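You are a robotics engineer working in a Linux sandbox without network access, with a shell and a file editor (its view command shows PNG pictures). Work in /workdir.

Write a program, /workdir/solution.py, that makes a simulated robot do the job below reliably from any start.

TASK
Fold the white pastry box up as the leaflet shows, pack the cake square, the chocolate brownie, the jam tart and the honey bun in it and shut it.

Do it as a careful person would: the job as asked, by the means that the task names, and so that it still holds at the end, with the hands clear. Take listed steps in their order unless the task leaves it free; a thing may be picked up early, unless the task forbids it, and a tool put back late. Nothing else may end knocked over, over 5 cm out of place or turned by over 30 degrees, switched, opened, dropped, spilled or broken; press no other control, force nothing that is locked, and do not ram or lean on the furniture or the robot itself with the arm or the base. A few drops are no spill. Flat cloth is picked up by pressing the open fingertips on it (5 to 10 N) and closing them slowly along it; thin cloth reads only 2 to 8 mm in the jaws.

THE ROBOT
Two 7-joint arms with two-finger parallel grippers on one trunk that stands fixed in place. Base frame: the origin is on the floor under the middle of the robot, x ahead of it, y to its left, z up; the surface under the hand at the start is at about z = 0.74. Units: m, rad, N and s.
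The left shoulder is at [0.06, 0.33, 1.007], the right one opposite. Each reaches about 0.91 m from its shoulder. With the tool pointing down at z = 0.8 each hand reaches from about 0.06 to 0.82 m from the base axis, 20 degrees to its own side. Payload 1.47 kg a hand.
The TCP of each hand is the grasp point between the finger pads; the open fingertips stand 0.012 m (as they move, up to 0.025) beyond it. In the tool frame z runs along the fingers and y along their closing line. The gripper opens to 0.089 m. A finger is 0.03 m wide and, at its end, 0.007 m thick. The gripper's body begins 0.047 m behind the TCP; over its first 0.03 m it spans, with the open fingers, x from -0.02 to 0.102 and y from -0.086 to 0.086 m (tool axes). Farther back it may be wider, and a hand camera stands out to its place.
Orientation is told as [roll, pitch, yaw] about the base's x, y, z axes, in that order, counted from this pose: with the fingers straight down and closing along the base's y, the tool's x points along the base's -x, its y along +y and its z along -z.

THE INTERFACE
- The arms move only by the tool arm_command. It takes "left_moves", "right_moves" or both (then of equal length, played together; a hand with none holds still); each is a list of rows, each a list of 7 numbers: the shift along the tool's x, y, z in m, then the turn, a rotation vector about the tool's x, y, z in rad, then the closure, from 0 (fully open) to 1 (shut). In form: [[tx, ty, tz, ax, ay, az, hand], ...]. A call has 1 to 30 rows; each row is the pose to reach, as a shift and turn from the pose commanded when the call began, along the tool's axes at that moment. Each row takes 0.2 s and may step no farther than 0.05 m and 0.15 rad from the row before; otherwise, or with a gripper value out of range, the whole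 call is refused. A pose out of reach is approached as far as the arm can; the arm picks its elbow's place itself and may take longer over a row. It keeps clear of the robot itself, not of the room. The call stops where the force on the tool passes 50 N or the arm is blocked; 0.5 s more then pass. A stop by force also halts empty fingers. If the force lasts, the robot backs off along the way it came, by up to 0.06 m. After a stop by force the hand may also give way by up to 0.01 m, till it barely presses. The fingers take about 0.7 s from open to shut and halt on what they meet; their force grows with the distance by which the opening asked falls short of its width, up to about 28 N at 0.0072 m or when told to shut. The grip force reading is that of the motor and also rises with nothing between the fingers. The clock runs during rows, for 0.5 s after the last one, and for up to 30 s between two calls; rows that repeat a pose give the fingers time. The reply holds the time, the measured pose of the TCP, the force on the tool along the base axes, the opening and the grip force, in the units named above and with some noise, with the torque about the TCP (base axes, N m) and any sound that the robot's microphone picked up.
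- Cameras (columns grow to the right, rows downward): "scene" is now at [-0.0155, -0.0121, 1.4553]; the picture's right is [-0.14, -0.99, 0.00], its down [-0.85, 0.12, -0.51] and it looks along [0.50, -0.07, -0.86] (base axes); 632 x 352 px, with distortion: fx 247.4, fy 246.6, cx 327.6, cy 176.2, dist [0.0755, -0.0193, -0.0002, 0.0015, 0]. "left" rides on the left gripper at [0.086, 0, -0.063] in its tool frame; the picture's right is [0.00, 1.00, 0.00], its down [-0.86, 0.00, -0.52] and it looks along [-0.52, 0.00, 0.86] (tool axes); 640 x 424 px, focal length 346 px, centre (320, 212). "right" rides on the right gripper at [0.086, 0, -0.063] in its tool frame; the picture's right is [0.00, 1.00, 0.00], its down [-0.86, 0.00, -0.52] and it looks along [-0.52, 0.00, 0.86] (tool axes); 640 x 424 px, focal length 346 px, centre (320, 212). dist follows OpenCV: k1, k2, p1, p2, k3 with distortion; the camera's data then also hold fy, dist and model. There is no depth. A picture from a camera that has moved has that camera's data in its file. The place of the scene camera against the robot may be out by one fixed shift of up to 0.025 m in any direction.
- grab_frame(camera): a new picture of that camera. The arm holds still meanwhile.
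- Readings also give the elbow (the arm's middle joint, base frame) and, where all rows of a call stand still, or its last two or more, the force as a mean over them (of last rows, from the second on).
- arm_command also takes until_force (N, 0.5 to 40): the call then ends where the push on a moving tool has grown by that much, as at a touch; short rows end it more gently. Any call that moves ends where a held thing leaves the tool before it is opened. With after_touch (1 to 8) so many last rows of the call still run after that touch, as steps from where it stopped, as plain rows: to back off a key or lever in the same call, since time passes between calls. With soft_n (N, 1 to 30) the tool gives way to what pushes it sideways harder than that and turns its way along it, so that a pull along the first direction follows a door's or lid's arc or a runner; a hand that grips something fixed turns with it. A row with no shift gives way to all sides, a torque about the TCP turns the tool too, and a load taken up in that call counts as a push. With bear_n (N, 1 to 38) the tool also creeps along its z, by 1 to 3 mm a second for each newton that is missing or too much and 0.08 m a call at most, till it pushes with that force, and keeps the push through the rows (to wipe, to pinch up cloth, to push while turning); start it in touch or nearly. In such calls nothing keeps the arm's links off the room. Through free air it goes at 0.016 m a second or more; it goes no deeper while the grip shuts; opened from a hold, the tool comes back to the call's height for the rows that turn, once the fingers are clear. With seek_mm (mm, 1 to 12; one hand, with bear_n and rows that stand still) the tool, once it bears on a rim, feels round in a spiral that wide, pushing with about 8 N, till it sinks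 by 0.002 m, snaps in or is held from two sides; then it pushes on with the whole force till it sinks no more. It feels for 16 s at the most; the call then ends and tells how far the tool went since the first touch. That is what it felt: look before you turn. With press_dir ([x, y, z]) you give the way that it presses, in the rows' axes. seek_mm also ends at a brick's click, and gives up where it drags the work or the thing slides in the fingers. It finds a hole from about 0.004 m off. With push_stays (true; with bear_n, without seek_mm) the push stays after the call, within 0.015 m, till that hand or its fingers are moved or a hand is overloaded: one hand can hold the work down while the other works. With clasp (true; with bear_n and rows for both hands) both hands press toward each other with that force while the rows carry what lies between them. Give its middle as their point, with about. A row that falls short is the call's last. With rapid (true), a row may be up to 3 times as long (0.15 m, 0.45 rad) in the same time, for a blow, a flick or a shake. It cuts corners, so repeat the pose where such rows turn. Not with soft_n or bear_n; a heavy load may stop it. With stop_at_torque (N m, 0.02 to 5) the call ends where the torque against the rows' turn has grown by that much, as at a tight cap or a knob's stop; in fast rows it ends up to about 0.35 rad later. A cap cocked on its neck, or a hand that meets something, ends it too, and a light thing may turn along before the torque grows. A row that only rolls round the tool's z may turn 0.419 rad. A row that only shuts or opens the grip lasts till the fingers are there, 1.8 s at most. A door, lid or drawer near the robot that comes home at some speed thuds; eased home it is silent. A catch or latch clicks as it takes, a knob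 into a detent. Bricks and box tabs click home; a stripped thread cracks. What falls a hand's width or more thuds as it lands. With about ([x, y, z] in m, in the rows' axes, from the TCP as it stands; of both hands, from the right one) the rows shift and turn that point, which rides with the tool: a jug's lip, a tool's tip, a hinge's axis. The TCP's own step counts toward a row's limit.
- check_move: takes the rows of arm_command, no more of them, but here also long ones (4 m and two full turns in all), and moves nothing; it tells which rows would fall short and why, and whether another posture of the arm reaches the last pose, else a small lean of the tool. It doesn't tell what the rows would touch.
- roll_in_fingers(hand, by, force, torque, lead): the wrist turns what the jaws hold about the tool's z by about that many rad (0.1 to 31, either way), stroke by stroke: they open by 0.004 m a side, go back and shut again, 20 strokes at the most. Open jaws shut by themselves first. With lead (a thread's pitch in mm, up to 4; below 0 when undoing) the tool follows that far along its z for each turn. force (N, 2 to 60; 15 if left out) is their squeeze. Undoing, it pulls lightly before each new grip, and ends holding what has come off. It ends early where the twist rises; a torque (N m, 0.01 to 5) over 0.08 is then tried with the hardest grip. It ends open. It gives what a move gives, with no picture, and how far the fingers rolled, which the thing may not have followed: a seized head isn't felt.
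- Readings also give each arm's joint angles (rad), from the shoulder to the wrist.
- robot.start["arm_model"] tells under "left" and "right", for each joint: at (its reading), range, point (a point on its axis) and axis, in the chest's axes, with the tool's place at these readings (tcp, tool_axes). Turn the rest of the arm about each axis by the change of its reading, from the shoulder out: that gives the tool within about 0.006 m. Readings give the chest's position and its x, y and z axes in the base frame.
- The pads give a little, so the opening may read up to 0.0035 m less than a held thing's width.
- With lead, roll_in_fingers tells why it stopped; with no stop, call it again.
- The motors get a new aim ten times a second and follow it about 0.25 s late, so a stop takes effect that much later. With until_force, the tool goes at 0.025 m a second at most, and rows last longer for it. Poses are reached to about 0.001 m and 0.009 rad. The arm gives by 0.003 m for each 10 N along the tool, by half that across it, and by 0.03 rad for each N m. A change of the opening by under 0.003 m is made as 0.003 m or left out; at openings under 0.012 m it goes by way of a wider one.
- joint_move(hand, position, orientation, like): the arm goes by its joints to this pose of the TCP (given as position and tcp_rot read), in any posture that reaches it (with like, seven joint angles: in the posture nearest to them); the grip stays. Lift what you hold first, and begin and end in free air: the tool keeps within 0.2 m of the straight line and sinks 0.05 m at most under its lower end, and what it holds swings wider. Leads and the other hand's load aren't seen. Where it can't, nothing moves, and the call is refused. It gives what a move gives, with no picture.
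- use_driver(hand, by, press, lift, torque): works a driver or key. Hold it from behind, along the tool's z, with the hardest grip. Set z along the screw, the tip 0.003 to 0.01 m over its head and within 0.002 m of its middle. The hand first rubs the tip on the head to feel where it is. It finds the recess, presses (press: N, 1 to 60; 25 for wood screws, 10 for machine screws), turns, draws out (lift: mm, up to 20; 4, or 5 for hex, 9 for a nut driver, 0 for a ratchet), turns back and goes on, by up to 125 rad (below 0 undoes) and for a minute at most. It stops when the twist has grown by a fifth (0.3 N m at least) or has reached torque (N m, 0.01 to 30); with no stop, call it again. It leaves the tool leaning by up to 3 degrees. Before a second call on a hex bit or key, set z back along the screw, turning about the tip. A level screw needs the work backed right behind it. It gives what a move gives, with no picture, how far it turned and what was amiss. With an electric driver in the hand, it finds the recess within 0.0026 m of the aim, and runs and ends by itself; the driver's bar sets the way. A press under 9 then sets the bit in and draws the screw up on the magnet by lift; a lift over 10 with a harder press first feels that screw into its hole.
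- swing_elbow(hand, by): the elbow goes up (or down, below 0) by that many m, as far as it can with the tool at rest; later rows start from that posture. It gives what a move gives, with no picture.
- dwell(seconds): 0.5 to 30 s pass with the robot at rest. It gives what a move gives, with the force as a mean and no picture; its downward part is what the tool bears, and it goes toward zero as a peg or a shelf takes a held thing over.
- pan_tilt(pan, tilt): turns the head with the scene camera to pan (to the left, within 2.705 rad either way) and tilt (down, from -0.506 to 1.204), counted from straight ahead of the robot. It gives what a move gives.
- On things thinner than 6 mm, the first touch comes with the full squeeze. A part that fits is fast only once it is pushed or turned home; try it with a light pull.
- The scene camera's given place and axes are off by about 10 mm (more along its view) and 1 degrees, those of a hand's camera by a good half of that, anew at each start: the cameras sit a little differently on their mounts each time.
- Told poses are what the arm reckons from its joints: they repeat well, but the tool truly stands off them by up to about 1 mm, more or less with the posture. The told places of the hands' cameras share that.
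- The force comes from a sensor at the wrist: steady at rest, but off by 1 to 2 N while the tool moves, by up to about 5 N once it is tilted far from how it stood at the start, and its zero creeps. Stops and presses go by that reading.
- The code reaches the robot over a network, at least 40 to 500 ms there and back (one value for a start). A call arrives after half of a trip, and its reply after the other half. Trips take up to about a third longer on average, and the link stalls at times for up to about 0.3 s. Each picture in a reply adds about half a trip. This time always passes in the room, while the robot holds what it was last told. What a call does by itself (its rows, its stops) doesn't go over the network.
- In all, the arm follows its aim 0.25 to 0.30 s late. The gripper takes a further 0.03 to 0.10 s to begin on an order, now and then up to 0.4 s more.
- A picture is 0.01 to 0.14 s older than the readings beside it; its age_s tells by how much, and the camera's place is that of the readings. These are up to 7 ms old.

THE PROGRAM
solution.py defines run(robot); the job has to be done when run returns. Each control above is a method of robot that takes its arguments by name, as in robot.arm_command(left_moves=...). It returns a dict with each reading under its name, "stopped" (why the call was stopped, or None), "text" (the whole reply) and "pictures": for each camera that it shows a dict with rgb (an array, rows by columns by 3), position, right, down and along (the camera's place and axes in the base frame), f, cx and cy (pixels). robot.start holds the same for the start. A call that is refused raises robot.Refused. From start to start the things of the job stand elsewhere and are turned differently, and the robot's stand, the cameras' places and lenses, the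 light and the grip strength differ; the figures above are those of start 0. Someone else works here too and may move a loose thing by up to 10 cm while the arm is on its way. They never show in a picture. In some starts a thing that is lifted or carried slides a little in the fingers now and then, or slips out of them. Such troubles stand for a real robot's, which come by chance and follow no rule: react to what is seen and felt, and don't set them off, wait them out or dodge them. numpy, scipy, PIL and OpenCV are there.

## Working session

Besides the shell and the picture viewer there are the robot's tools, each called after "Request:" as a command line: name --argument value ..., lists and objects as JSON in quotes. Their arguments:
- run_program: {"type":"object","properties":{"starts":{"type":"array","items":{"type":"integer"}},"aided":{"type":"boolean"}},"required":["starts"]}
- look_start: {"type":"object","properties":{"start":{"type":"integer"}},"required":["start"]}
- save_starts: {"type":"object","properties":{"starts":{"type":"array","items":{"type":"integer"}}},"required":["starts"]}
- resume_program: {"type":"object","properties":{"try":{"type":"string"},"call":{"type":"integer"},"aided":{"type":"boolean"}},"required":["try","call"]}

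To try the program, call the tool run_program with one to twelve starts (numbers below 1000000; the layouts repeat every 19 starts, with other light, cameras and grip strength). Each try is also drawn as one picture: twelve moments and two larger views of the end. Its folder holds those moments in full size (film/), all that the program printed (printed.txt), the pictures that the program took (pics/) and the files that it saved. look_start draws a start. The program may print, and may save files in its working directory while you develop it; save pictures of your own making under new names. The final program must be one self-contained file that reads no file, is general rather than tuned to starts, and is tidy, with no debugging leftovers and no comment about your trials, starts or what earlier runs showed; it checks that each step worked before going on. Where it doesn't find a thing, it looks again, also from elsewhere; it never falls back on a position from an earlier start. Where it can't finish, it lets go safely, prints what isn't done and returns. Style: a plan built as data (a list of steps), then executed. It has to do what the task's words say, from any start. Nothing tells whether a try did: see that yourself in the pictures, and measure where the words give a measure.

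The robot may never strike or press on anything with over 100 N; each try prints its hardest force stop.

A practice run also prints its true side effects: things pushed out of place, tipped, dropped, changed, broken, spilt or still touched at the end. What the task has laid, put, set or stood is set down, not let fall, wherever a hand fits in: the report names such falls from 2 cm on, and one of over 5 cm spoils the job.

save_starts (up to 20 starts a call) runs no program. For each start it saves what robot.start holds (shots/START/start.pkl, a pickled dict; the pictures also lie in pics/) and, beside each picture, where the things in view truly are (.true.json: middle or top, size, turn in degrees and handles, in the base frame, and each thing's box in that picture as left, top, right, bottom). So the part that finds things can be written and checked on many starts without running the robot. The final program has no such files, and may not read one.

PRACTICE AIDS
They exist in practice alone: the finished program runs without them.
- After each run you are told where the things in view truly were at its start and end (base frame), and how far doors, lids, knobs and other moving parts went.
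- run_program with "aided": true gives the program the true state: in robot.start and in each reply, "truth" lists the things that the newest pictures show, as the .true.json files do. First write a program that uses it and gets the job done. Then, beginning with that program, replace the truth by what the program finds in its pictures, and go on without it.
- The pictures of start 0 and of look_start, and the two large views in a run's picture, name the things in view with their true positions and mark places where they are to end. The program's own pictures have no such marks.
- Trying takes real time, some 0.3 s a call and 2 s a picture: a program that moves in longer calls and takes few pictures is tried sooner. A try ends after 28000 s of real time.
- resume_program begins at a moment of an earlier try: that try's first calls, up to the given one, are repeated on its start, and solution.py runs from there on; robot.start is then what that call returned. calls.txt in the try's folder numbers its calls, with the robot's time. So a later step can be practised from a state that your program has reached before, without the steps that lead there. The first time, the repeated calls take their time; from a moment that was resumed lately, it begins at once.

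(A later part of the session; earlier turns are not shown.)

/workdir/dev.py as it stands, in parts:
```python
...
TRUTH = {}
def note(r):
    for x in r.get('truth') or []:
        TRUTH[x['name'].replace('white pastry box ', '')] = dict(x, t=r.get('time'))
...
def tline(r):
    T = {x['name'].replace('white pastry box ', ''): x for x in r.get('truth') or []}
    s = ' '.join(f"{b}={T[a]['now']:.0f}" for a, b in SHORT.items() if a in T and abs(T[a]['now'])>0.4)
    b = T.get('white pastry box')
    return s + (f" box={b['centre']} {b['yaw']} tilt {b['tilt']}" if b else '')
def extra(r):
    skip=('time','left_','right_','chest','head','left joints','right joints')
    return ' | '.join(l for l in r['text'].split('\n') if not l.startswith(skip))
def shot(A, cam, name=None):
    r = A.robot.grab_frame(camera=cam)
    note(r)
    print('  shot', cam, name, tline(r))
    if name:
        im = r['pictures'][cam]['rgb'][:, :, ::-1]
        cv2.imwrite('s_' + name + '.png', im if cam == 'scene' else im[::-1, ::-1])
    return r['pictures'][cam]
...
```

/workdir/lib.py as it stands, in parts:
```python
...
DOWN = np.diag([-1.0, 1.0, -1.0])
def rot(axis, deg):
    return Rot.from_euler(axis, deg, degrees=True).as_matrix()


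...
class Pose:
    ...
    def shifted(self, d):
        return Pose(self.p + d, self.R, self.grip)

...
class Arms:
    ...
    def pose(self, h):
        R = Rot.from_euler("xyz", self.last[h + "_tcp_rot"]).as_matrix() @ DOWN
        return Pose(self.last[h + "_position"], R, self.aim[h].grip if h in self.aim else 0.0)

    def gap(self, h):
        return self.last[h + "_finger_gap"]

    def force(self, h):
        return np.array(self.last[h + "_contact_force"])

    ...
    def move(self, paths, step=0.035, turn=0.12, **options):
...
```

Request:
run_program --starts '[5]' --aided true

```text
start 5: the program ran to its end; ended at 52 s after 36 calls; force stops 0; side effects: none; picture: runs/004_start5/film.png
truly, at the start (base frame, m): white pastry box middle [0.375, -0.214, 0.741], turned 179.0 degrees; cake square middle [0.36, 0.121, 0.752], turned 99.0 degrees; white pastry box inside top [0.375, -0.215, 0.743], turned 179.0 degrees; chocolate brownie middle [0.517, 0.07, 0.751], turned -48.0 degrees; jam tart middle [0.524, 0.187, 0.75], turned -27.0 degrees; honey bun middle [0.266, 0.071, 0.752], turned -99.0 degrees; white pastry box left side middle [0.482, -0.216, 0.741], turned to 0.0 degrees (shut 90.0, open 0.0); white pastry box front wall middle [0.377, -0.102, 0.741], turned to -0.0 degrees (shut 90.0, open 0.0); white pastry box left front ear middle [0.483, -0.103, 0.741], turned to -0.0 degrees (shut 90.0, open 0.0); white pastry box back wall middle [0.373, -0.325, 0.741], turned to -0.0 degrees (shut 90.0, open 0.0); white pastry box wall top middle [0.378, -0.074, 0.741], turned to -0.0 degrees (shut 90.0, open 0.0); white pastry box left back ear middle [0.479, -0.326, 0.741], turned to 0.0 degrees (shut 90.0, open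 0.0); white pastry box right side middle [0.269, -0.212, 0.741], turned to 0.0 degrees (shut 90.0, open 0.0); folded yellow t-shirt middle [0.36, 0.351, 0.77], turned -89.0 degrees; t-shirt leaflet middle [0.689, 0.25, 0.873], turned -90.0 degrees; box leaflet middle [0.656, -0.287, 0.873], turned -94.0 degrees
truly, at the end (base frame, m): white pastry box middle [0.375, -0.214, 0.742], turned 179.0 degrees; cake square middle [0.36, 0.121, 0.752], turned 99.0 degrees; white pastry box inside top [0.375, -0.215, 0.743], turned 179.0 degrees; chocolate brownie middle [0.517, 0.07, 0.751], turned -48.0 degrees; jam tart middle [0.524, 0.187, 0.75], turned -27.0 degrees; honey bun middle [0.266, 0.071, 0.752], turned -99.0 degrees; white pastry box inner wall middle [0.379, -0.047, 0.742], turned to -0.0 degrees (shut 90.0, open 0.0); white pastry box wall top middle [0.378, -0.074, 0.742], turned to -0.0 degrees (shut 90.0, open 0.0); white pastry box front wall middle [0.378, -0.102, 0.742], turned to 0.0 degrees (shut 90.0, open 0.0); white pastry box left front ear middle [0.484, -0.103, 0.742], turned to 0.0 degrees (shut 90.0, open 0.0); white pastry box right front ear middle [0.272, -0.099, 0.742], turned to 0.0 degrees (shut 90.0, open 0.0); white pastry box left side middle [0.482, -0.216, 0.742], turned to 0.0 degrees (shut 90.0, open 0.0); white pastry box right side middle [0.269, -0.212, 0.742], turned to 0.0 degrees (shut 90.0, open 0.0); folded yellow t-shirt middle [0.36, 0.351, 0.77], turned -89.0 degrees; t-shirt leaflet middle [0.689, 0.25, 0.873], turned -90.0 degrees; folded pink t-shirt middle [0.366, 0.357, 0.75], turned -91.0 degrees
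truly, parts that move: white pastry box left side turns from 90 (shut) to 0 (open) degrees: 0 at the start, 0 to 0 on the way, 0 at the end; white pastry box front wall turns from 90 (shut) to 0 (open) degrees: -0 at the start, -0 to -0 on the way, 0 at the end; white pastry box left front ear turns from 90 (shut) to 0 (open) degrees: -0 at the start, -0 to -0 on the way, 0 at the end; white pastry box back wall turns from 90 (shut) to 0 (open) degrees: -0 at the start, -0 to -0 on the way, 0 at the end; white pastry box wall top turns from 90 (shut) to 0 (open) degrees: -0 at the start, -0 to -0 on the way, -0 at the end; white pastry box left back ear turns from 90 (shut) to 0 (open) degrees: 0 at the start, 0 to 0 on the way, 0 at the end; white pastry box right side turns from 90 (shut) to 0 (open) degrees: 0 at the start, 0 to 0 on the way, 0 at the end; white pastry box inner wall turns from 90 (shut) to 0 (open) degrees: 0 at the start, 0 to 0 on the way, -0 at the end
 err [0.1 0.  0.9] F [-0.7  0.2  2.8] gap 0.0    box=[0.375, -0.214, 0.741] 179.0 tilt 0
press right t 33.3 p [ 375.5 -200.1  767.2] err [0.1 0.  1.9] F [-1.3 -0.7  5.4] gap 0.0    box=[0.375, -0.214, 0.741] 179.0 tilt 0
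press right t 34.2 p [ 375.5 -200.1  767.1] err [0.1 0.  2.8] F [-2.  -1.   7.7] gap 0.0    box=[0.375, -0.214, 0.741] 179.0 tilt 0
press right t 35.1 p [ 375.5 -200.1  767.1] err [0.1 0.  3.8] F [-2.5 -1.4 10.1] gap 0.0    box=[0.375, -0.214, 0.741] 179.0 tilt 0
lift right t 35.9 p [ 375.5 -200.1  767.1] err [0.1 0.  2.8] F [-1.8 -1.1  7.8] gap 0.0    box=[0.375, -0.214, 0.741] 179.0 tilt 0
lift right t 36.8 p [ 375.5 -200.1  767.2] err [0.1 0.  1.9] F [-1.3 -0.7  5.5] gap 0.0    box=[0.375, -0.214, 0.741] 179.0 tilt 0
lift right t 37.7 p [ 375.5 -200.1  767.2] err [0.1 0.  0.9] F [-0.7 -0.2  3.1] gap 0.0    box=[0.375, -0.214, 0.741] 179.0 tilt 0
lift right t 38.5 p [ 375.5 -200.1  767.3] err [0.1 0.  0. ] F [-0.3  0.1  0.8] gap 0.0    box=[0.375, -0.214, 0.741] 179.0 tilt 0
lift right t 39.4 p [ 375.3 -200.1  768.3] err [-0.1  0.   0. ] F [-0.2  0.6  0.2] gap 0.0    box=[0.375, -0.214, 0.742] 179.0 tilt 0
lift right t 40.3 p [ 375.3 -200.2  769.3] err [-0.1 -0.1  0. ] F [0.  0.4 0.2] gap 0.0    box=[0.375, -0.214, 0.742] 179.0 tilt 0
lift right t 41.1 p [ 375.5 -200.1  770.3] err [0.1 0.  0. ] F [-0.3  0.   0.1] gap 0.0    box=[0.375, -0.214, 0.742] 179.0 tilt 0
 right t 43.8 p [410.1  29.7 780.7] err [ 0.1 -0.3  0.7] F [-0.1  0.1  0.2] gap 0.0    box=[0.375, -0.214, 0.742] 179.0 tilt 0
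touch table right t 46.4 p [410.4  29.5 764.4] err [0. 0. 0.] F [-0.4  0.6  0.7] gap 0.0 stopped in row 10 (right hand): the force on the tool changed by as much as was asked; the commanded pose now lies on the row's line, as far along as the tool got stopped in row 10 (right hand): the force on the tool changed by as much as was asked; the commanded pose now lies on the row's line, as far along as the tool got  box=[0.375, -0.214, 0.742] 179.0 tilt 0
lift right t 47.2 p [410.5  29.4 765.4] err [ 0.1 -0.1  0. ] F [0.  0.  0.4] gap 0.0    box=[0.375, -0.214, 0.742] 179.0 tilt 0
lift right t 48.1 p [410.5  29.6 766.4] err [0.1 0.1 0. ] F [0.1 0.  0.4] gap 0.0    box=[0.375, -0.214, 0.742] 179.0 tilt 0
lift right t 49.0 p [410.7  29.2 767.5] err [ 0.3 -0.3  0.1] F [0.1 0.1 0.3] gap 0.0    box=[0.375, -0.214, 0.742] 179.0 tilt 0
lift right t 49.8 p [410.7  29.4 768.4] err [ 0.3 -0.1  0. ] F [ 0.  -0.1  0.1] gap 0.0    box=[0.375, -0.214, 0.742] 179.0 tilt 0
```

```bash
cd /workdir; head -17 runs/004*/printed.txt | cut -c1-260; ./mont 4 3 1
```

```text
 left t 5.5 p [379.4 178.3 993.9] err [ -0.6 166.6  52.6] F [0.2 0.  0.2] gap 0.0889  left hand out of reach, approached as far as the arm can: row 16 (row 16: joint 2, 7 at its end (1 is at the shoulder); short by 0.022 m and 0.122 rad)  box=[0.375, -0.214, 0
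 right t 7.2 p [379.9 -90.4 900.1] err [-0.1 -0.4  0.1] F [-0.1 -0.2  0.5] gap 0.0889    box=[0.375, -0.214, 0.741] 179.0 tilt 0
  shot left g0_0  box=[0.375, -0.214, 0.741] 179.0 tilt 0
 right t 9.4 p [379.9 -90.4 900.1] err [-0.1 -0.4  0.1] F [-0.1 -0.1  0.6] gap 0.0445    box=[0.375, -0.214, 0.741] 179.0 tilt 0
  shot left g0_0.5  box=[0.375, -0.214, 0.741] 179.0 tilt 0
 right t 11.7 p [379.9 -90.4 900.1] err [-0.1 -0.4  0.1] F [-0.2 -0.2  0.4] gap 0.0    box=[0.375, -0.214, 0.741] 179.0 tilt 0
  shot left g0_1  box=[0.375, -0.214, 0.741] 179.0 tilt 0
 right t 16.3 p [379.4 -90.5 900.9] err [-0.6 -0.5  0.9] F [-0.1  0.   0.4] gap 0.0889    box=[0.375, -0.214, 0.741] 179.0 tilt 0
  shot left g90_0  box=[0.375, -0.214, 0.741] 179.0 tilt 0
 right t 19.3 p [379.2 -90.6 900. ] err [-0.8 -0.6  0. ] F [-0.1 -0.2  0.3] gap 0.0445    box=[0.375, -0.214, 0.741] 179.0 tilt 0
  shot left g90_0.5  box=[0.375, -0.214, 0.741] 179.0 tilt 0
 right t 21.6 p [380.  -90.4 899.9] err [ 0.  -0.4 -0.1] F [ 0.  -0.1  0. ] gap 0.0    box=[0.375, -0.214, 0.741] 179.0 tilt 0
  shot left g90_1  box=[0.375, -0.214, 0.741] 179.0 tilt 0
  shot right own  box=[0.375, -0.214, 0.741] 179.0 tilt 0
 right t 28.7 p [ 375.2 -199.9  784.7] err [ 0.2  0.1 -0.3] F [0.1 0.2 0. ] gap 0.0    box=[0.375, -0.214, 0.741] 179.0 tilt 0
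touch right t 31.6 p [ 375.4 -200.1  767.3] err [0. 0. 0.] F [-0.7  0.   0.8] gap 0.0 stopped in row 12 (right hand): the force on the tool changed by as much as was asked; the commanded pose now lies on the row's line, as far along as the tool got stopped in 
press right t 32.5 p [ 375.5 -200.1  767.2] err [0.1 0.  0.9] F [-0.7  0.2  2.8] gap 0.0    box=[0.375, -0.214, 0.741] 179.0 tilt 0
```

View /workdir/v/a.png

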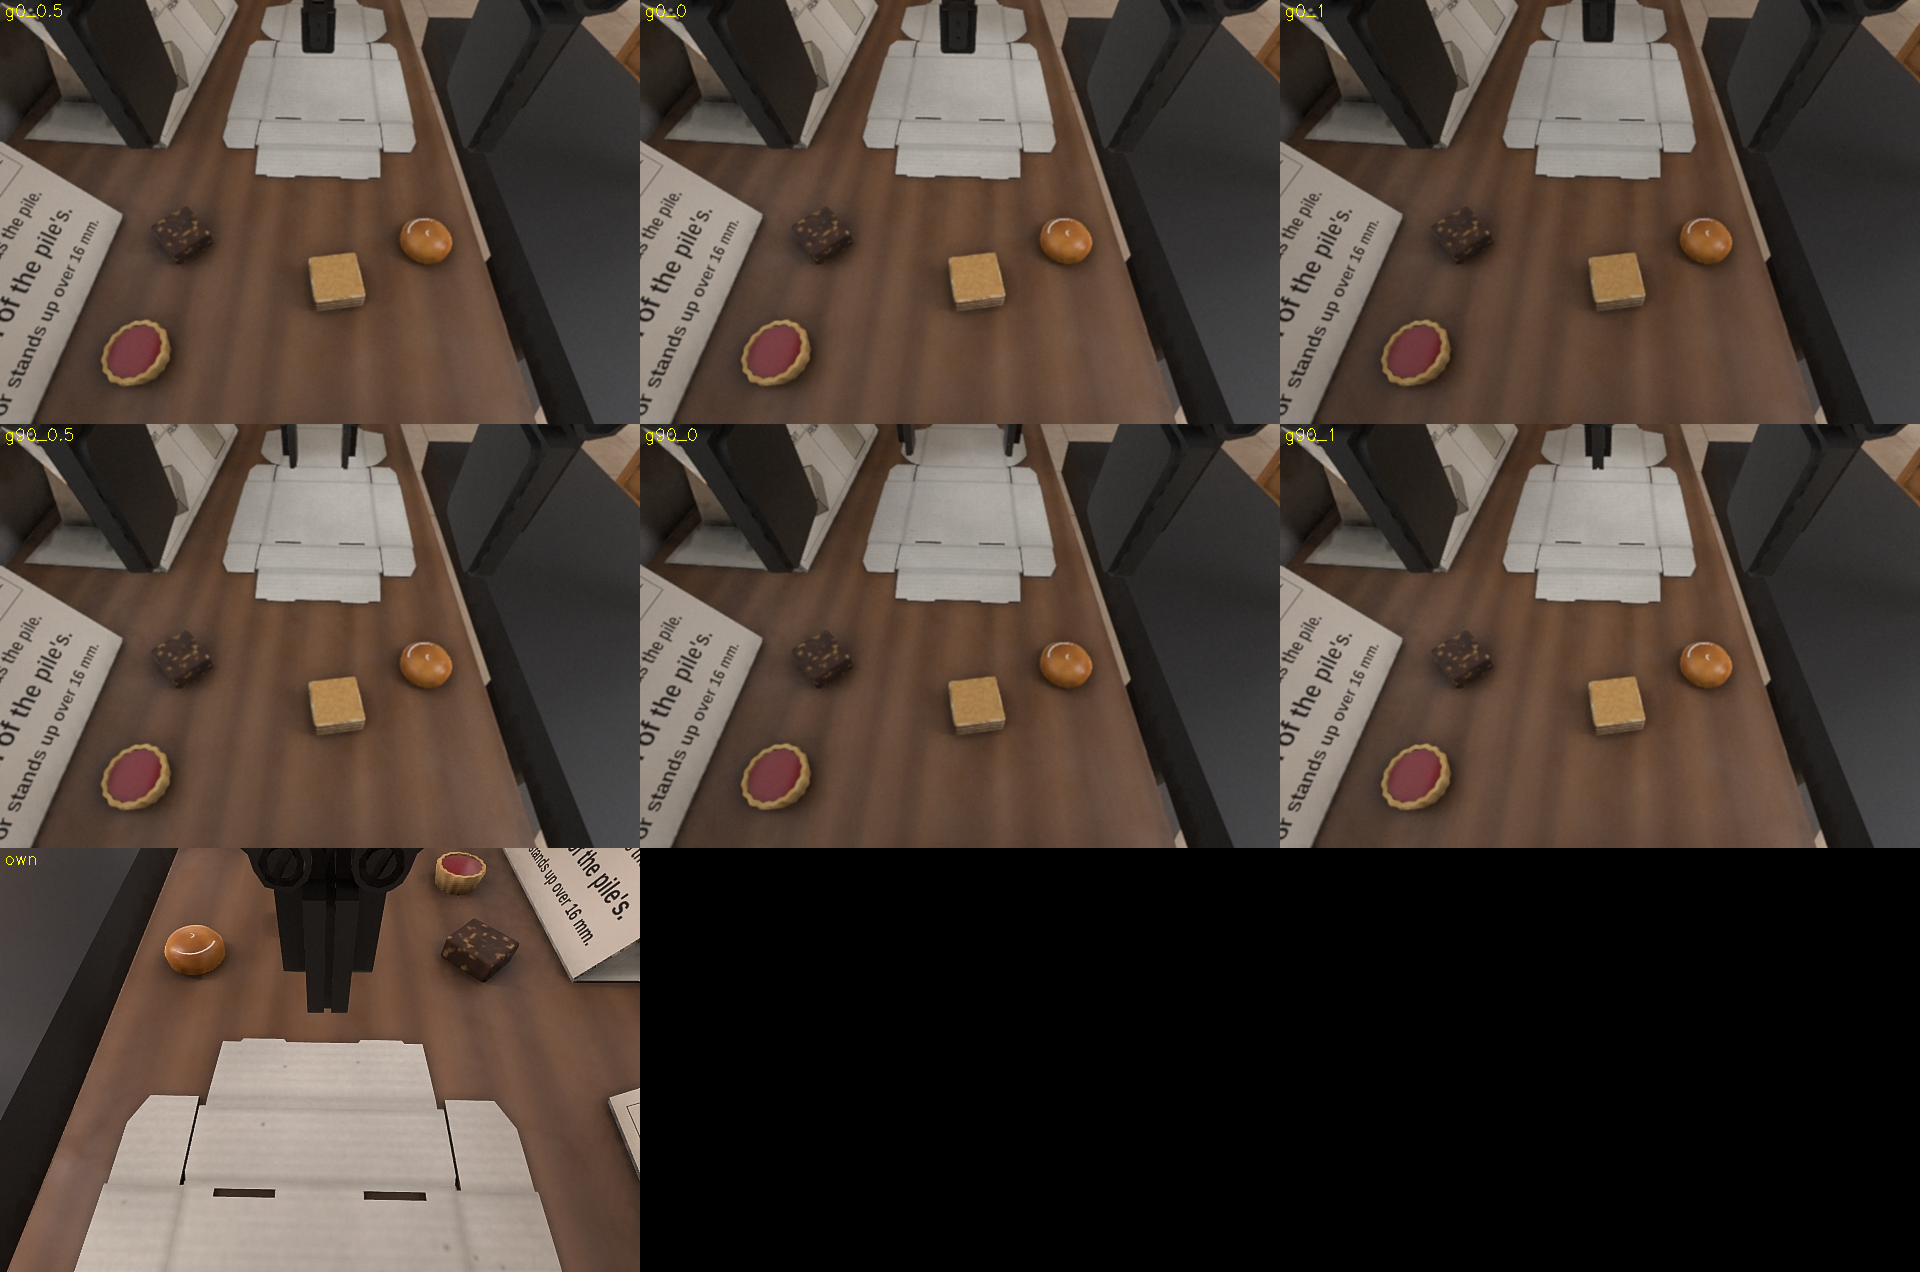

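```bash
cd /workdir
cat >> lib.py <<'EOF'


OPEN = 0.0889


def tip_reach(gap):
    s = (0.035465 - (OPEN - gap) / 2) / 0.055
    return 0.0122 + 0.055 * np.sqrt(1 - s * s) - 0.042039


class Frame:
    def __init__(self, origin, yaw):
        self.o, self.yaw = np.array(origin, float), yaw
        self.R = rot("z", yaw)

    def at(self, mm):
        return self.o + self.R @ np.asarray(mm, float) / 1000

    def local(self, p):
        return self.R.T @ (np.asarray(p) - self.o) * 1000

    def tip(self, mm, R, gap=0.0, point=(0, 0, 0)):
        R = self.R @ R
        off = np.asarray(point, float) / 1000 + [0, 0, tip_reach(gap / 1000)]
        return Pose(self.at(mm) - R @ off, R, 1 - gap / 1000 / OPEN)
EOF
cat >> dev.py <<'EOF'
_LOG = []
def print(*a):
    with open('log.txt', 'a') as f: f.write(' '.join(map(str, a)) + '\n')
def tbox():
    b = TRUTH['white pastry box']
    return Frame([b['centre'][0], b['centre'][1], 0.740], (b['yaw'] % 360) - 180)
def show(A, h, tag='', B=None):
    r = A.last; note(r); B = B or tbox(); q = A.pose(h)
    tip = B.local(q.p + q.R[:, 2] * tip_reach(A.gap(h)))
    e = extra(r).replace('the force on the tool changed by as much as was asked; the commanded pose now lies on the row\'s line, as far along as the tool got','touch')
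    print(tag, h[0].upper(), 'tip', tip, 'err', B.R.T @ (q.p - A.aim[h].p) * 1000, 'F', B.R.T @ A.force(h), 'gap', round(A.gap(h)*1000,1), e, tline(r))
def yawed(h, A, to, z=None):
    """spin the vertical tool to an absolute yaw through its free range"""
    R = A.aim[h].R @ DOWN.T; s = 1 if h == 'left' else -1
    y = s * np.degrees(np.arctan2(R[1, 0], R[0, 0])); y = (y + 40) % 360 - 40
    return [s * v for v in np.linspace(y, s * to, 4)[1:]]
EOF
cat > e2.py <<'EOF'
def run(robot):
    A=Arms(robot); note(robot.start); B=tbox()
    Z=lambda a: rot('z',a)@DOWN
    A.move({'left':[B.tip([40,200,200],Z(a)) for a in (90,180,270)],'right':[B.tip([-140,-60,200],Z(-a)) for a in (90,180,270)]},turn=0.145)
    shot(A,'right'); shot(A,'scene')
    A.move({'left':[B.tip([30,60,100],Z(270)),B.tip([30,60,8],Z(270))],'right':[B.tip([-143,-30,100],Z(90)),B.tip([-143,-30,8],Z(90))]}); show(A,'left'); show(A,'right')
    A.move({'left':B.tip([30,60,-2],Z(270)),'right':B.tip([-143,-30,0.6],Z(90))},step=0.003); show(A,'left'); show(A,'right')
    shot(A,'right','0')
    for x in (-139,-138,-137,-136,-135):
        A.move({'right':B.tip([x,-30,0.6],Z(90))},step=0.003); show(A,'right',x)
    for a in (3,6,10,15,20,30,45,60):
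        t=np.radians(a); r=47
        A.move({'right':B.tip([-81.5-r*np.cos(t)-6.5,-30,0.6+r*np.sin(t)*(1 if a<25 else .8)],Z(90))},step=0.003); show(A,'right',a)
    shot(A,'right','1');shot(A,'left','2')
EOF
./mk e2.py
```

```text
(no output)
```

Request:
run_program --starts '[5]' --aided true

```text
start 5: the program ran to its end; ended at 27 s after 22 calls; force stops 0; side effects: bake box is still touched; picture: runs/005_start5/film.png
truly, at the start (base frame, m): white pastry box middle [0.375, -0.214, 0.741], turned 179.0 degrees; cake square middle [0.36, 0.121, 0.752], turned 99.0 degrees; white pastry box inside top [0.375, -0.215, 0.743], turned 179.0 degrees; chocolate brownie middle [0.517, 0.07, 0.751], turned -48.0 degrees; jam tart middle [0.524, 0.187, 0.75], turned -27.0 degrees; honey bun middle [0.266, 0.071, 0.752], turned -99.0 degrees; white pastry box left side middle [0.482, -0.216, 0.741], turned to 0.0 degrees (shut 90.0, open 0.0); white pastry box front wall middle [0.377, -0.102, 0.741], turned to -0.0 degrees (shut 90.0, open 0.0); white pastry box left front ear middle [0.483, -0.103, 0.741], turned to -0.0 degrees (shut 90.0, open 0.0); white pastry box back wall middle [0.373, -0.325, 0.741], turned to -0.0 degrees (shut 90.0, open 0.0); white pastry box wall top middle [0.378, -0.074, 0.741], turned to -0.0 degrees (shut 90.0, open 0.0); white pastry box left back ear middle [0.479, -0.326, 0.741], turned to 0.0 degrees (shut 90.0, open 0.0); white pastry box right side middle [0.269, -0.212, 0.741], turned to 0.0 degrees (shut 90.0, open 0.0); folded yellow t-shirt middle [0.36, 0.351, 0.77], turned -89.0 degrees; t-shirt leaflet middle [0.689, 0.25, 0.873], turned -90.0 degrees; box leaflet middle [0.656,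 -0.287, 0.873], turned -94.0 degrees
truly, at the end (base frame, m): white pastry box middle [0.376, -0.214, 0.741], turned 179.0 degrees; cake square middle [0.36, 0.121, 0.752], turned 99.0 degrees; white pastry box inside top [0.376, -0.216, 0.743], turned 179.0 degrees; chocolate brownie middle [0.517, 0.07, 0.751], turned -48.0 degrees; jam tart middle [0.524, 0.187, 0.75], turned -27.0 degrees; honey bun middle [0.266, 0.071, 0.752], turned -99.0 degrees; white pastry box right side middle [0.269, -0.212, 0.741], turned to -0.0 degrees (shut 90.0, open 0.0); white pastry box front wall middle [0.378, -0.103, 0.742], turned to 0.0 degrees (shut 90.0, open 0.0); white pastry box wall top middle [0.378, -0.075, 0.742], turned to -0.0 degrees (shut 90.0, open 0.0); white pastry box left front ear middle [0.484, -0.104, 0.742], turned to 0.0 degrees (shut 90.0, open 0.0); white pastry box right back ear middle [0.268, -0.323, 0.742], turned to 0.0 degrees (shut 90.0, open 0.0); white pastry box left side middle [0.482, -0.216, 0.741], turned to 0.0 degrees (shut 90.0, open 0.0); white pastry box inner wall middle [0.379, -0.047, 0.742], turned to -0.0 degrees (shut 90.0, open 0.0); white pastry box right front ear middle [0.272, -0.1, 0.742], turned to 0.0 degrees (shut 90.0, open 0.0); white pastry box back wall middle [0.373, -0.325, 0.741], turned to -0.0 degrees (shut 90.0, open 0.0); white pastry box left back ear middle [0.479, -0.327, 0.742], turned to 0.0 degrees (shut 90.0, open 0.0)
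truly, parts that move: white pastry box left side turns from 90 (shut) to 0 (open) degrees: 0 at the start, 0 to 0 on the way, 0 at the end; white pastry box front wall turns from 90 (shut) to 0 (open) degrees: -0 at the start, -0 to -0 on the way, 0 at the end; white pastry box left front ear turns from 90 (shut) to 0 (open) degrees: -0 at the start, -0 to -0 on the way, 0 at the end; white pastry box back wall turns from 90 (shut) to 0 (open) degrees: -0 at the start, -0 to -0 on the way, -0 at the end; white pastry box wall top turns from 90 (shut) to 0 (open) degrees: -0 at the start, -0 to -0 on the way, -0 at the end; white pastry box left back ear turns from 90 (shut) to 0 (open) degrees: 0 at the start, 0 to 0 on the way, 0 at the end; white pastry box right side turns from 90 (shut) to 0 (open) degrees: 0 at the start, 0 to 0 on the way, -0 at the end; white pastry box inner wall turns from 90 (shut) to 0 (open) degrees: 0 at the start, 0 to 0 on the way, -0 at the end
```

```bash
cd /workdir; cat runs/005*/log.txt | cut -c1-260; ./mont 5 3 1
```

```text
  shot right None  box=[0.375, -0.214, 0.741] 179.0 tilt 0
  shot scene None  box=[0.375, -0.214, 0.741] 179.0 tilt 0
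 L tip [29.8 60.3  7.4] err [-0.2  0.2 -0.6] F [ 0.3  0.2 -0.1] gap 0.0   box=[0.375, -0.214, 0.741] 179.0 tilt 0
 R tip [-143.1  -29.7    7.6] err [-0.   0.3 -0.4] F [-0.1 -0.   0.4] gap 0.0   box=[0.375, -0.214, 0.741] 179.0 tilt 0
 L tip [29.7 59.4  2.4] err [ 0.6 -0.6  4.4] F [-0.3  2.2  5.8] gap 0.0   box=[0.376, -0.214, 0.741] 179.0 tilt 0
 R tip [-144.2  -30.2    0.4] err [-0.2 -0.2 -0.2] F [-0.3  0.1  0. ] gap 0.0   box=[0.376, -0.214, 0.741] 179.0 tilt 0
  shot right 0  box=[0.376, -0.214, 0.741] 179.0 tilt 0
-139 R tip [-139.9  -29.8    0.7] err [0.1 0.2 0.1] F [ 0.  -0.1  0.2] gap 0.0   box=[0.376, -0.214, 0.741] 179.0 tilt 0
-138 R tip [-139.   -29.8    0.6] err [-0.   0.2 -0. ] F [-0.2  0.1 -0.1] gap 0.0   box=[0.376, -0.214, 0.741] 179.0 tilt 0
-137 R tip [-138.1  -29.9    0.9] err [-0.1  0.1  0.3] F [-0.4  0.2  0. ] gap 0.0   box=[0.376, -0.214, 0.741] 179.0 tilt 0
-136 R tip [-137.1  -30.7    0.9] err [-0.1 -0.7  0.3] F [-0.5  0.1  0.4] gap 0.0   box=[0.376, -0.214, 0.741] 179.0 tilt 0
-135 R tip [-136.4  -30.7    1.5] err [-0.4 -0.7  0.9] F [-1.4 -0.2  2.5] gap 0.0   box=[0.376, -0.214, 0.741] 179.0 tilt 0
3 R tip [-136.1  -30.6    3. ] err [-0.2 -0.6 -0.1] F [-0.1  0.1  0.3] gap 0.0   box=[0.376, -0.214, 0.741] 179.0 tilt 0
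6 R tip [-136.1  -30.4    5.9] err [-0.3 -0.4  0.4] F [-0.3 -0.   0.3] gap 0.0   box=[0.376, -0.214, 0.741] 179.0 tilt 0
10 R tip [-135.1  -30.4    9. ] err [ 0.2 -0.4  0.2] F [-0.3 -0.1  0.3] gap 0.0   box=[0.376, -0.214, 0.741] 179.0 tilt 0
15 R tip [-134.2  -30.3   12.3] err [ 0.2 -0.3 -0.5] F [-0.2  0.2  0.2] gap 0.0   box=[0.376, -0.214, 0.741] 179.0 tilt 0
20 R tip [-133.2  -30.1   16.9] err [-0.  -0.1  0.2] F [0.2 0.2 0.1] gap 0.0   box=[0.376, -0.214, 0.741] 179.0 tilt 0
30 R tip [-130.   -30.1   19.1] err [-0.3 -0.2 -0.3] F [ 0.1 -0.2 -0.2] gap 0.0   box=[0.376, -0.214, 0.741] 179.0 tilt 0
45 R tip [-122.3  -29.8   27.1] err [-0.1  0.2 -0.1] F [0.  0.  0.2] gap 0.0   box=[0.376, -0.214, 0.741] 179.0 tilt 0
60 R tip [-112.3  -30.2   33.2] err [ 0.2 -0.2  0. ] F [0. 0. 0.] gap 0.0   box=[0.376, -0.214, 0.741] 179.0 tilt 0
  shot right 1  box=[0.376, -0.214, 0.741] 179.0 tilt 0
  shot left 2  box=[0.376, -0.214, 0.741] 179.0 tilt 0
```

View /workdir/v/a.png

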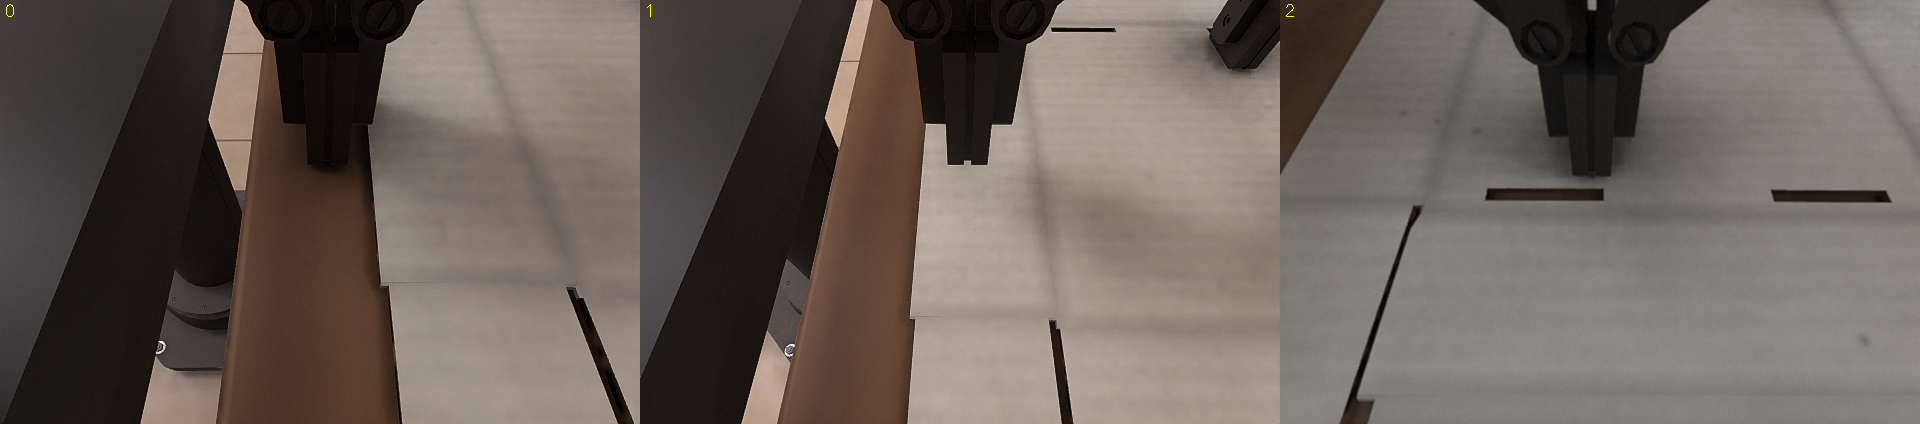

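```bash
cd /workdir; cat > e3.py <<'EOF'
def run(robot):
    A=Arms(robot); note(robot.start); B=tbox()
    Z=lambda a: rot('z',a)@DOWN
    A.move({'left':B.tip([0,500,250],Z(0)),'right':[B.tip([0,-40,150],Z(-a)) for a in (0,)]},turn=0.145)
    def probe(R,pt,tag,gap=0):
        A.move({'right':B.tip([0,-40,30],R,gap,pt)})
        A.move({'right':[B.tip([0,-40,14],R,gap,pt)]*2})
        A.move({'right':B.tip([0,-40,-10],R,gap,pt)},step=0.001,until_force=2)
        q=A.pose('right'); n=q.R.T@[0,0,-1]
        print(tag,'n',np.round(n*1000),'support',round((q.p[2]-0.743)*1000,2),'rel tip',round((q.p[2]-0.743-n[2]*tip_reach(gap/1000))*1000,2),A.force('right'),A.gap('right'),extra(A.last)[:50])
        A.move({'right':B.tip([0,-40,30],R,gap,pt)})
    for a in (0,5,10,20,30,45,60,70):
        probe(rot('x',a)@Z(0),(0,-5 if a else 0,0),f'roll {a}')
    for a in (10,20,30):
        probe(rot('x',a)@Z(0),(0,-48,0),f'open roll {a}',88.9)
    probe(Z(0),(0,0,0),f'open 0',88.9)
    probe(Z(0),(0,0,0),f'45 0',45)
    A.move({'right':B.tip([0,-40,50],Z(-90))})
    for a in (5,10,20,30,45,60):
        probe(rot('x',a)@Z(-90),(-12,0,0),f'pitch {a}')
    A.move({'right':B.tip([0,-40,100],Z(-90))})
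EOF
./mk e3.py
```

```text
(no output)
```

Request:
run_program --starts '[13]' --aided true

```text
start 13: the program ran to its end; ended at 129 s after 79 calls; force stops 0; side effects: none; picture: runs/006_start13/film.png
truly, at the start (base frame, m): white pastry box middle [0.417, -0.251, 0.741], turned -178.0 degrees; cake square middle [0.499, 0.161, 0.752], turned -12.0 degrees; white pastry box inside top [0.417, -0.253, 0.743], turned -178.0 degrees; chocolate brownie middle [0.464, 0.018, 0.751], turned -94.0 degrees; jam tart middle [0.304, 0.17, 0.75], turned -27.0 degrees; honey bun middle [0.336, 0.024, 0.752], turned -60.0 degrees; white pastry box right side middle [0.31, -0.255, 0.741], turned to 0.0 degrees (shut 90.0, open 0.0); white pastry box back wall middle [0.42, -0.363, 0.741], turned to -0.0 degrees (shut 90.0, open 0.0); white pastry box right back ear middle [0.315, -0.366, 0.741], turned to 0.0 degrees (shut 90.0, open 0.0); white pastry box front wall middle [0.413, -0.14, 0.741], turned to -0.0 degrees (shut 90.0, open 0.0); white pastry box right front ear middle [0.307, -0.143, 0.741], turned to -0.0 degrees (shut 90.0, open 0.0); white pastry box left side middle [0.523, -0.248, 0.741], turned to 0.0 degrees (shut 90.0, open 0.0); white pastry box wall top middle [0.412, -0.112, 0.741], turned to -0.0 degrees (shut 90.0, open 0.0); white pastry box inner wall middle [0.411, -0.085, 0.741], turned to 0.0 degrees (shut 90.0, open 0.0); white pastry box left back ear middle [0.526, -0.358, 0.741], turned to 0.0 degrees (shut 90.0, open 0.0); box leaflet middle [0.669, -0.305, 0.873], turned -92.0 degrees
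truly, at the end (base frame, m): white pastry box middle [0.417, -0.251, 0.742], turned -178.0 degrees; cake square middle [0.499, 0.161, 0.752], turned -12.0 degrees; white pastry box inside top [0.417, -0.253, 0.743], turned -178.0 degrees; chocolate brownie middle [0.464, 0.018, 0.751], turned -94.0 degrees; jam tart middle [0.304, 0.17, 0.75], turned -27.0 degrees; honey bun middle [0.336, 0.024, 0.752], turned -60.0 degrees; white pastry box back wall middle [0.421, -0.362, 0.742], turned to 0.0 degrees (shut 90.0, open 0.0); white pastry box left side middle [0.523, -0.247, 0.742], turned to 0.0 degrees (shut 90.0, open 0.0); white pastry box right side middle [0.311, -0.255, 0.742], turned to 0.0 degrees (shut 90.0, open 0.0); white pastry box left back ear middle [0.527, -0.358, 0.742], turned to 0.0 degrees (shut 90.0, open 0.0); white pastry box right back ear middle [0.315, -0.366, 0.742], turned to 0.0 degrees (shut 90.0, open 0.0); white pastry box front wall middle [0.413, -0.14, 0.742], turned to 0.0 degrees (shut 90.0, open 0.0); white pastry box lid middle [0.425, -0.468, 0.741], turned to -0.0 degrees (shut 90.0, open 0.0); white pastry box wall top middle [0.412, -0.112, 0.742], turned to -0.0 degrees (shut 90.0, open 0.0); white pastry box left front ear middle [0.519, -0.135, 0.742], turned to 0.0 degrees (shut 90.0, open 0.0); white pastry box right front ear middle [0.307, -0.143, 0.742], turned to 0.0 degrees (shut 90.0, open 0.0)
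truly, parts that move: white pastry box right side turns from 90 (shut) to 0 (open) degrees: 0 at the start, 0 to 0 on the way, 0 at the end; white pastry box back wall turns from 90 (shut) to 0 (open) degrees: -0 at the start, -0 to -0 on the way, 0 at the end; white pastry box right back ear turns from 90 (shut) to 0 (open) degrees: 0 at the start, 0 to 0 on the way, 0 at the end; white pastry box front wall turns from 90 (shut) to 0 (open) degrees: -0 at the start, -0 to -0 on the way, 0 at the end; white pastry box right front ear turns from 90 (shut) to 0 (open) degrees: -0 at the start, -0 to -0 on the way, 0 at the end; white pastry box left side turns from 90 (shut) to 0 (open) degrees: 0 at the start, 0 to 0 on the way, 0 at the end; white pastry box wall top turns from 90 (shut) to 0 (open) degrees: -0 at the start, -0 to -0 on the way, -0 at the end; white pastry box inner wall turns from 90 (shut) to 0 (open) degrees: 0 at the start, 0 to 0 on the way, -0 at the end
```

```bash
cd /workdir; cat runs/006*/log.txt | cut -c1-260
```

```text
roll 0 n [  -5.    4. 1000.] support 24.6 rel tip 0.18 [-0.2  0.1  0.7] 0.0 stopped in row 13 (right hand): the force on the t
roll 5 n [  1. -89. 996.] support 24.3 rel tip -0.03 [0.2 0.1 0.8] 0.0 stopped in row 12 (right hand): the force on the t
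roll 10 n [  -0. -172.  985.] support 24.7 rel tip 0.64 [-0.5  0.   1.1] 0.0 stopped in row 14 (right hand): the force on the t
roll 20 n [   3. -345.  939.] support 24.3 rel tip 1.38 [-0.1  0.5  1.7] 0.0 stopped in row 13 (right hand): the force on the t
roll 30 n [   2. -501.  865.] support 23.4 rel tip 2.27 [-0.6  0.3  2.1] 0.0 stopped in row 13 (right hand): the force on the t
roll 45 n [   0. -703.  711.] support 20.8 rel tip 3.44 [0.1 0.9 2.6] 0.0 stopped in row 13 (right hand): the force on the t
roll 60 n [  -0. -868.  496.] support 25.6 rel tip 13.49 [-0.1  0.8  3.1] 0.0 stopped in row 4 (right hand): the force on the to
roll 70 n [   9. -925.  379.] support 32.7 rel tip 23.44 [0.3 0.7 3.5] 0.0 stopped in row 3 (right hand): the force on the to
open roll 10 n [  -0. -180.  984.] support 20.9 rel tip 8.9 [-0.2  0.8  1.2] 0.0888 stopped in row 13 (right hand): the force on the t
open roll 20 n [  -2. -344.  939.] support 28.4 rel tip 16.94 [0.  0.7 1.9] 0.0888 stopped in row 13 (right hand): the force on the t
open roll 30 n [   5. -491.  871.] support 35.1 rel tip 24.47 [0.2 1.4 2.6] 0.0888 stopped in row 14 (right hand): the force on the t
open 0 n [  -2.   -5. 1000.] support 12.4 rel tip 0.2 [0.  0.4 0.1] 0.0888 stopped in row 12 (right hand): the force on the t
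45 0 n [  -2.   -0. 1000.] support 23.4 rel tip -0.07 [0.3 0.1 0.3] 0.0451 stopped in row 13 (right hand): the force on the t
pitch 5 n [-84.   3. 996.] support 25.4 rel tip 1.06 [-0.1  0.4  0.5] 0.0 stopped in row 13 (right hand): the force on the t
pitch 10 n [-182.    0.  983.] support 26.6 rel tip 2.59 [0.  0.4 0.7] 0.0 stopped in row 13 (right hand): the force on the t
pitch 20 n [-337.   -3.  941.] support 27.9 rel tip 4.91 [-0.1  0.5  1.4] 0.0 stopped in row 13 (right hand): the force on the t
pitch 30 n [-501.   -3.  865.] support 28.6 rel tip 7.47 [-0.2  0.9  1.8] 0.0 stopped in row 12 (right hand): the force on the t
pitch 45 n [-708.    1.  707.] support 27.7 rel tip 10.44 [-0.2  0.6  2.4] 0.0 stopped in row 11 (right hand): the force on the t
pitch 60 n [-866.    4.  500.] support 25.2 rel tip 12.99 [0.2 0.9 2.8] 0.0 stopped in row 10 (right hand): the force on the t
```

```bash
cd /workdir
cat > e2.py <<'EOF'
def run(robot):
    A=Arms(robot); note(robot.start); B=tbox()
    Z=lambda a: rot('z',a)@DOWN
    A.move({'left':[B.tip([40,200,200],Z(a)) for a in (90,180,270)],'right':[B.tip([-140,-60,200],Z(0))]},turn=0.145)
    shot(A,'right'); shot(A,'scene')
    pt=(-15,0,0)
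    A.move({'left':[B.tip([40,60,100],Z(270)),B.tip([40,60,8],Z(270))],'right':[B.tip([-136,-30,100],Z(0),0,pt),B.tip([-136,-30,8],Z(0),0,pt)]})
    A.move({'left':B.tip([40,60,-4],Z(270)),'right':B.tip([-136,-30,0.4],Z(0),0,pt)},step=0.003); show(A,'left'); show(A,'right')
    for x in (-132,-131,-130,-129):
        A.move({'right':B.tip([x,-30,0.4],Z(0),0,pt)},step=0.003); show(A,'right',x)
    def arc(a,r): 
        t=np.radians(a); return B.tip([-81.5-r*np.cos(t),-30,0.4+r*np.sin(t)],Z(0),0,pt)
    for a in (3,6,10,15,20,30,45):
        A.move({'right':arc(a,47.5-a/15)},step=0.003); show(A,'right',a)
    shot(A,'right','1');shot(A,'left','2')
    for top in (60,90,105,120,135,150):
        z=min(30,47*np.sin(np.radians(top))-8)
        A.move({'right':[B.tip([-125,-30,z],Z(0),0,pt),B.tip([-81.5-(np.cos(np.radians(top))*49 if top>90 else z/np.tan(np.radians(top)))-1.5,-30,z],Z(0),0,pt) ] if top<=90 else 
           [B.tip([-125,-30,30],Z(0),0,pt),B.tip([-83,-30,40],Z(0),0,pt)]+[arc(a,40).shifted(B.R@[-0.0015*np.sin(np.radians(a)),0,-0.0015*np.cos(np.radians(a))]) for a in np.linspace(90,top,4)[1:]]},step=0.006); show(A,'right',f'top {top}')
        A.move({'right':[B.tip([-83,-30,40],Z(0),0,pt),B.tip([-135,-30,30],Z(0),0,pt)][top<=90:]},step=0.01); show(A,'right',f'  rest')
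    robot.dwell(seconds=10); shot(A,'right','3')
EOF
./mk e2.py
```

```text
(no output)
```

Request:
run_program --starts '[5]' --aided true

```text
start 5: the program ran to its end; ended at 69 s after 33 calls; force stops 0; side effects: bake box is still touched; picture: runs/007_start5/film.png
truly, at the start (base frame, m): white pastry box middle [0.375, -0.214, 0.741], turned 179.0 degrees; cake square middle [0.36, 0.121, 0.752], turned 99.0 degrees; white pastry box inside top [0.375, -0.215, 0.743], turned 179.0 degrees; chocolate brownie middle [0.517, 0.07, 0.751], turned -48.0 degrees; jam tart middle [0.524, 0.187, 0.75], turned -27.0 degrees; honey bun middle [0.266, 0.071, 0.752], turned -99.0 degrees; white pastry box left side middle [0.482, -0.216, 0.741], turned to 0.0 degrees (shut 90.0, open 0.0); white pastry box front wall middle [0.377, -0.102, 0.741], turned to -0.0 degrees (shut 90.0, open 0.0); white pastry box left front ear middle [0.483, -0.103, 0.741], turned to -0.0 degrees (shut 90.0, open 0.0); white pastry box back wall middle [0.373, -0.325, 0.741], turned to -0.0 degrees (shut 90.0, open 0.0); white pastry box wall top middle [0.378, -0.074, 0.741], turned to -0.0 degrees (shut 90.0, open 0.0); white pastry box left back ear middle [0.479, -0.326, 0.741], turned to 0.0 degrees (shut 90.0, open 0.0); white pastry box right side middle [0.269, -0.212, 0.741], turned to 0.0 degrees (shut 90.0, open 0.0); folded yellow t-shirt middle [0.36, 0.351, 0.77], turned -89.0 degrees; t-shirt leaflet middle [0.689, 0.25, 0.873], turned -90.0 degrees; box leaflet middle [0.656, -0.287, 0.873], turned -94.0 degrees
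truly, at the end (base frame, m): white pastry box middle [0.376, -0.215, 0.741], turned 179.0 degrees; cake square middle [0.36, 0.121, 0.752], turned 99.0 degrees; white pastry box inside top [0.376, -0.217, 0.743], turned 179.0 degrees; chocolate brownie middle [0.517, 0.07, 0.751], turned -48.0 degrees; jam tart middle [0.524, 0.187, 0.75], turned -27.0 degrees; honey bun middle [0.266, 0.071, 0.752], turned -99.0 degrees; white pastry box front wall middle [0.378, -0.104, 0.741], turned to 0.0 degrees (shut 90.0, open 0.0); white pastry box right side middle [0.27, -0.213, 0.742], turned to 0.3 degrees (shut 90.0, open 0.0); white pastry box left front ear middle [0.484, -0.104, 0.742], turned to 0.0 degrees (shut 90.0, open 0.0); white pastry box left side middle [0.482, -0.217, 0.742], turned to 0.0 degrees (shut 90.0, open 0.0); white pastry box wall top middle [0.379, -0.076, 0.742], turned to -0.0 degrees (shut 90.0, open 0.0); white pastry box right back ear middle [0.268, -0.323, 0.742], turned to 0.0 degrees (shut 90.0, open 0.0); white pastry box inner wall middle [0.379, -0.048, 0.742], turned to -0.0 degrees (shut 90.0, open 0.0); white pastry box right front ear middle [0.272, -0.1, 0.742], turned to 0.0 degrees (shut 90.0, open 0.0); white pastry box back wall middle [0.374, -0.326, 0.741], turned to -0.0 degrees (shut 90.0, open 0.0); white pastry box left back ear middle [0.48, -0.328, 0.742], turned to -0.0 degrees (shut 90.0, open 0.0)
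truly, parts that move: white pastry box left side turns from 90 (shut) to 0 (open) degrees: 0 at the start, 0 to 0 on the way, 0 at the end; white pastry box front wall turns from 90 (shut) to 0 (open) degrees: -0 at the start, -0 to -0 on the way, 0 at the end; white pastry box left front ear turns from 90 (shut) to 0 (open) degrees: -0 at the start, -0 to -0 on the way, 0 at the end; white pastry box back wall turns from 90 (shut) to 0 (open) degrees: -0 at the start, -0 to -0 on the way, -0 at the end; white pastry box wall top turns from 90 (shut) to 0 (open) degrees: -0 at the start, -0 to -0 on the way, -0 at the end; white pastry box left back ear turns from 90 (shut) to 0 (open) degrees: 0 at the start, 0 to 0 on the way, -0 at the end; white pastry box right side turns from 90 (shut) to 0 (open) degrees: 0 at the start, 0 to 0.4 on the way, 0.3 at the end; white pastry box inner wall turns from 90 (shut) to 0 (open) degrees: 0 at the start, 0 to 0 on the way, -0 at the end
```

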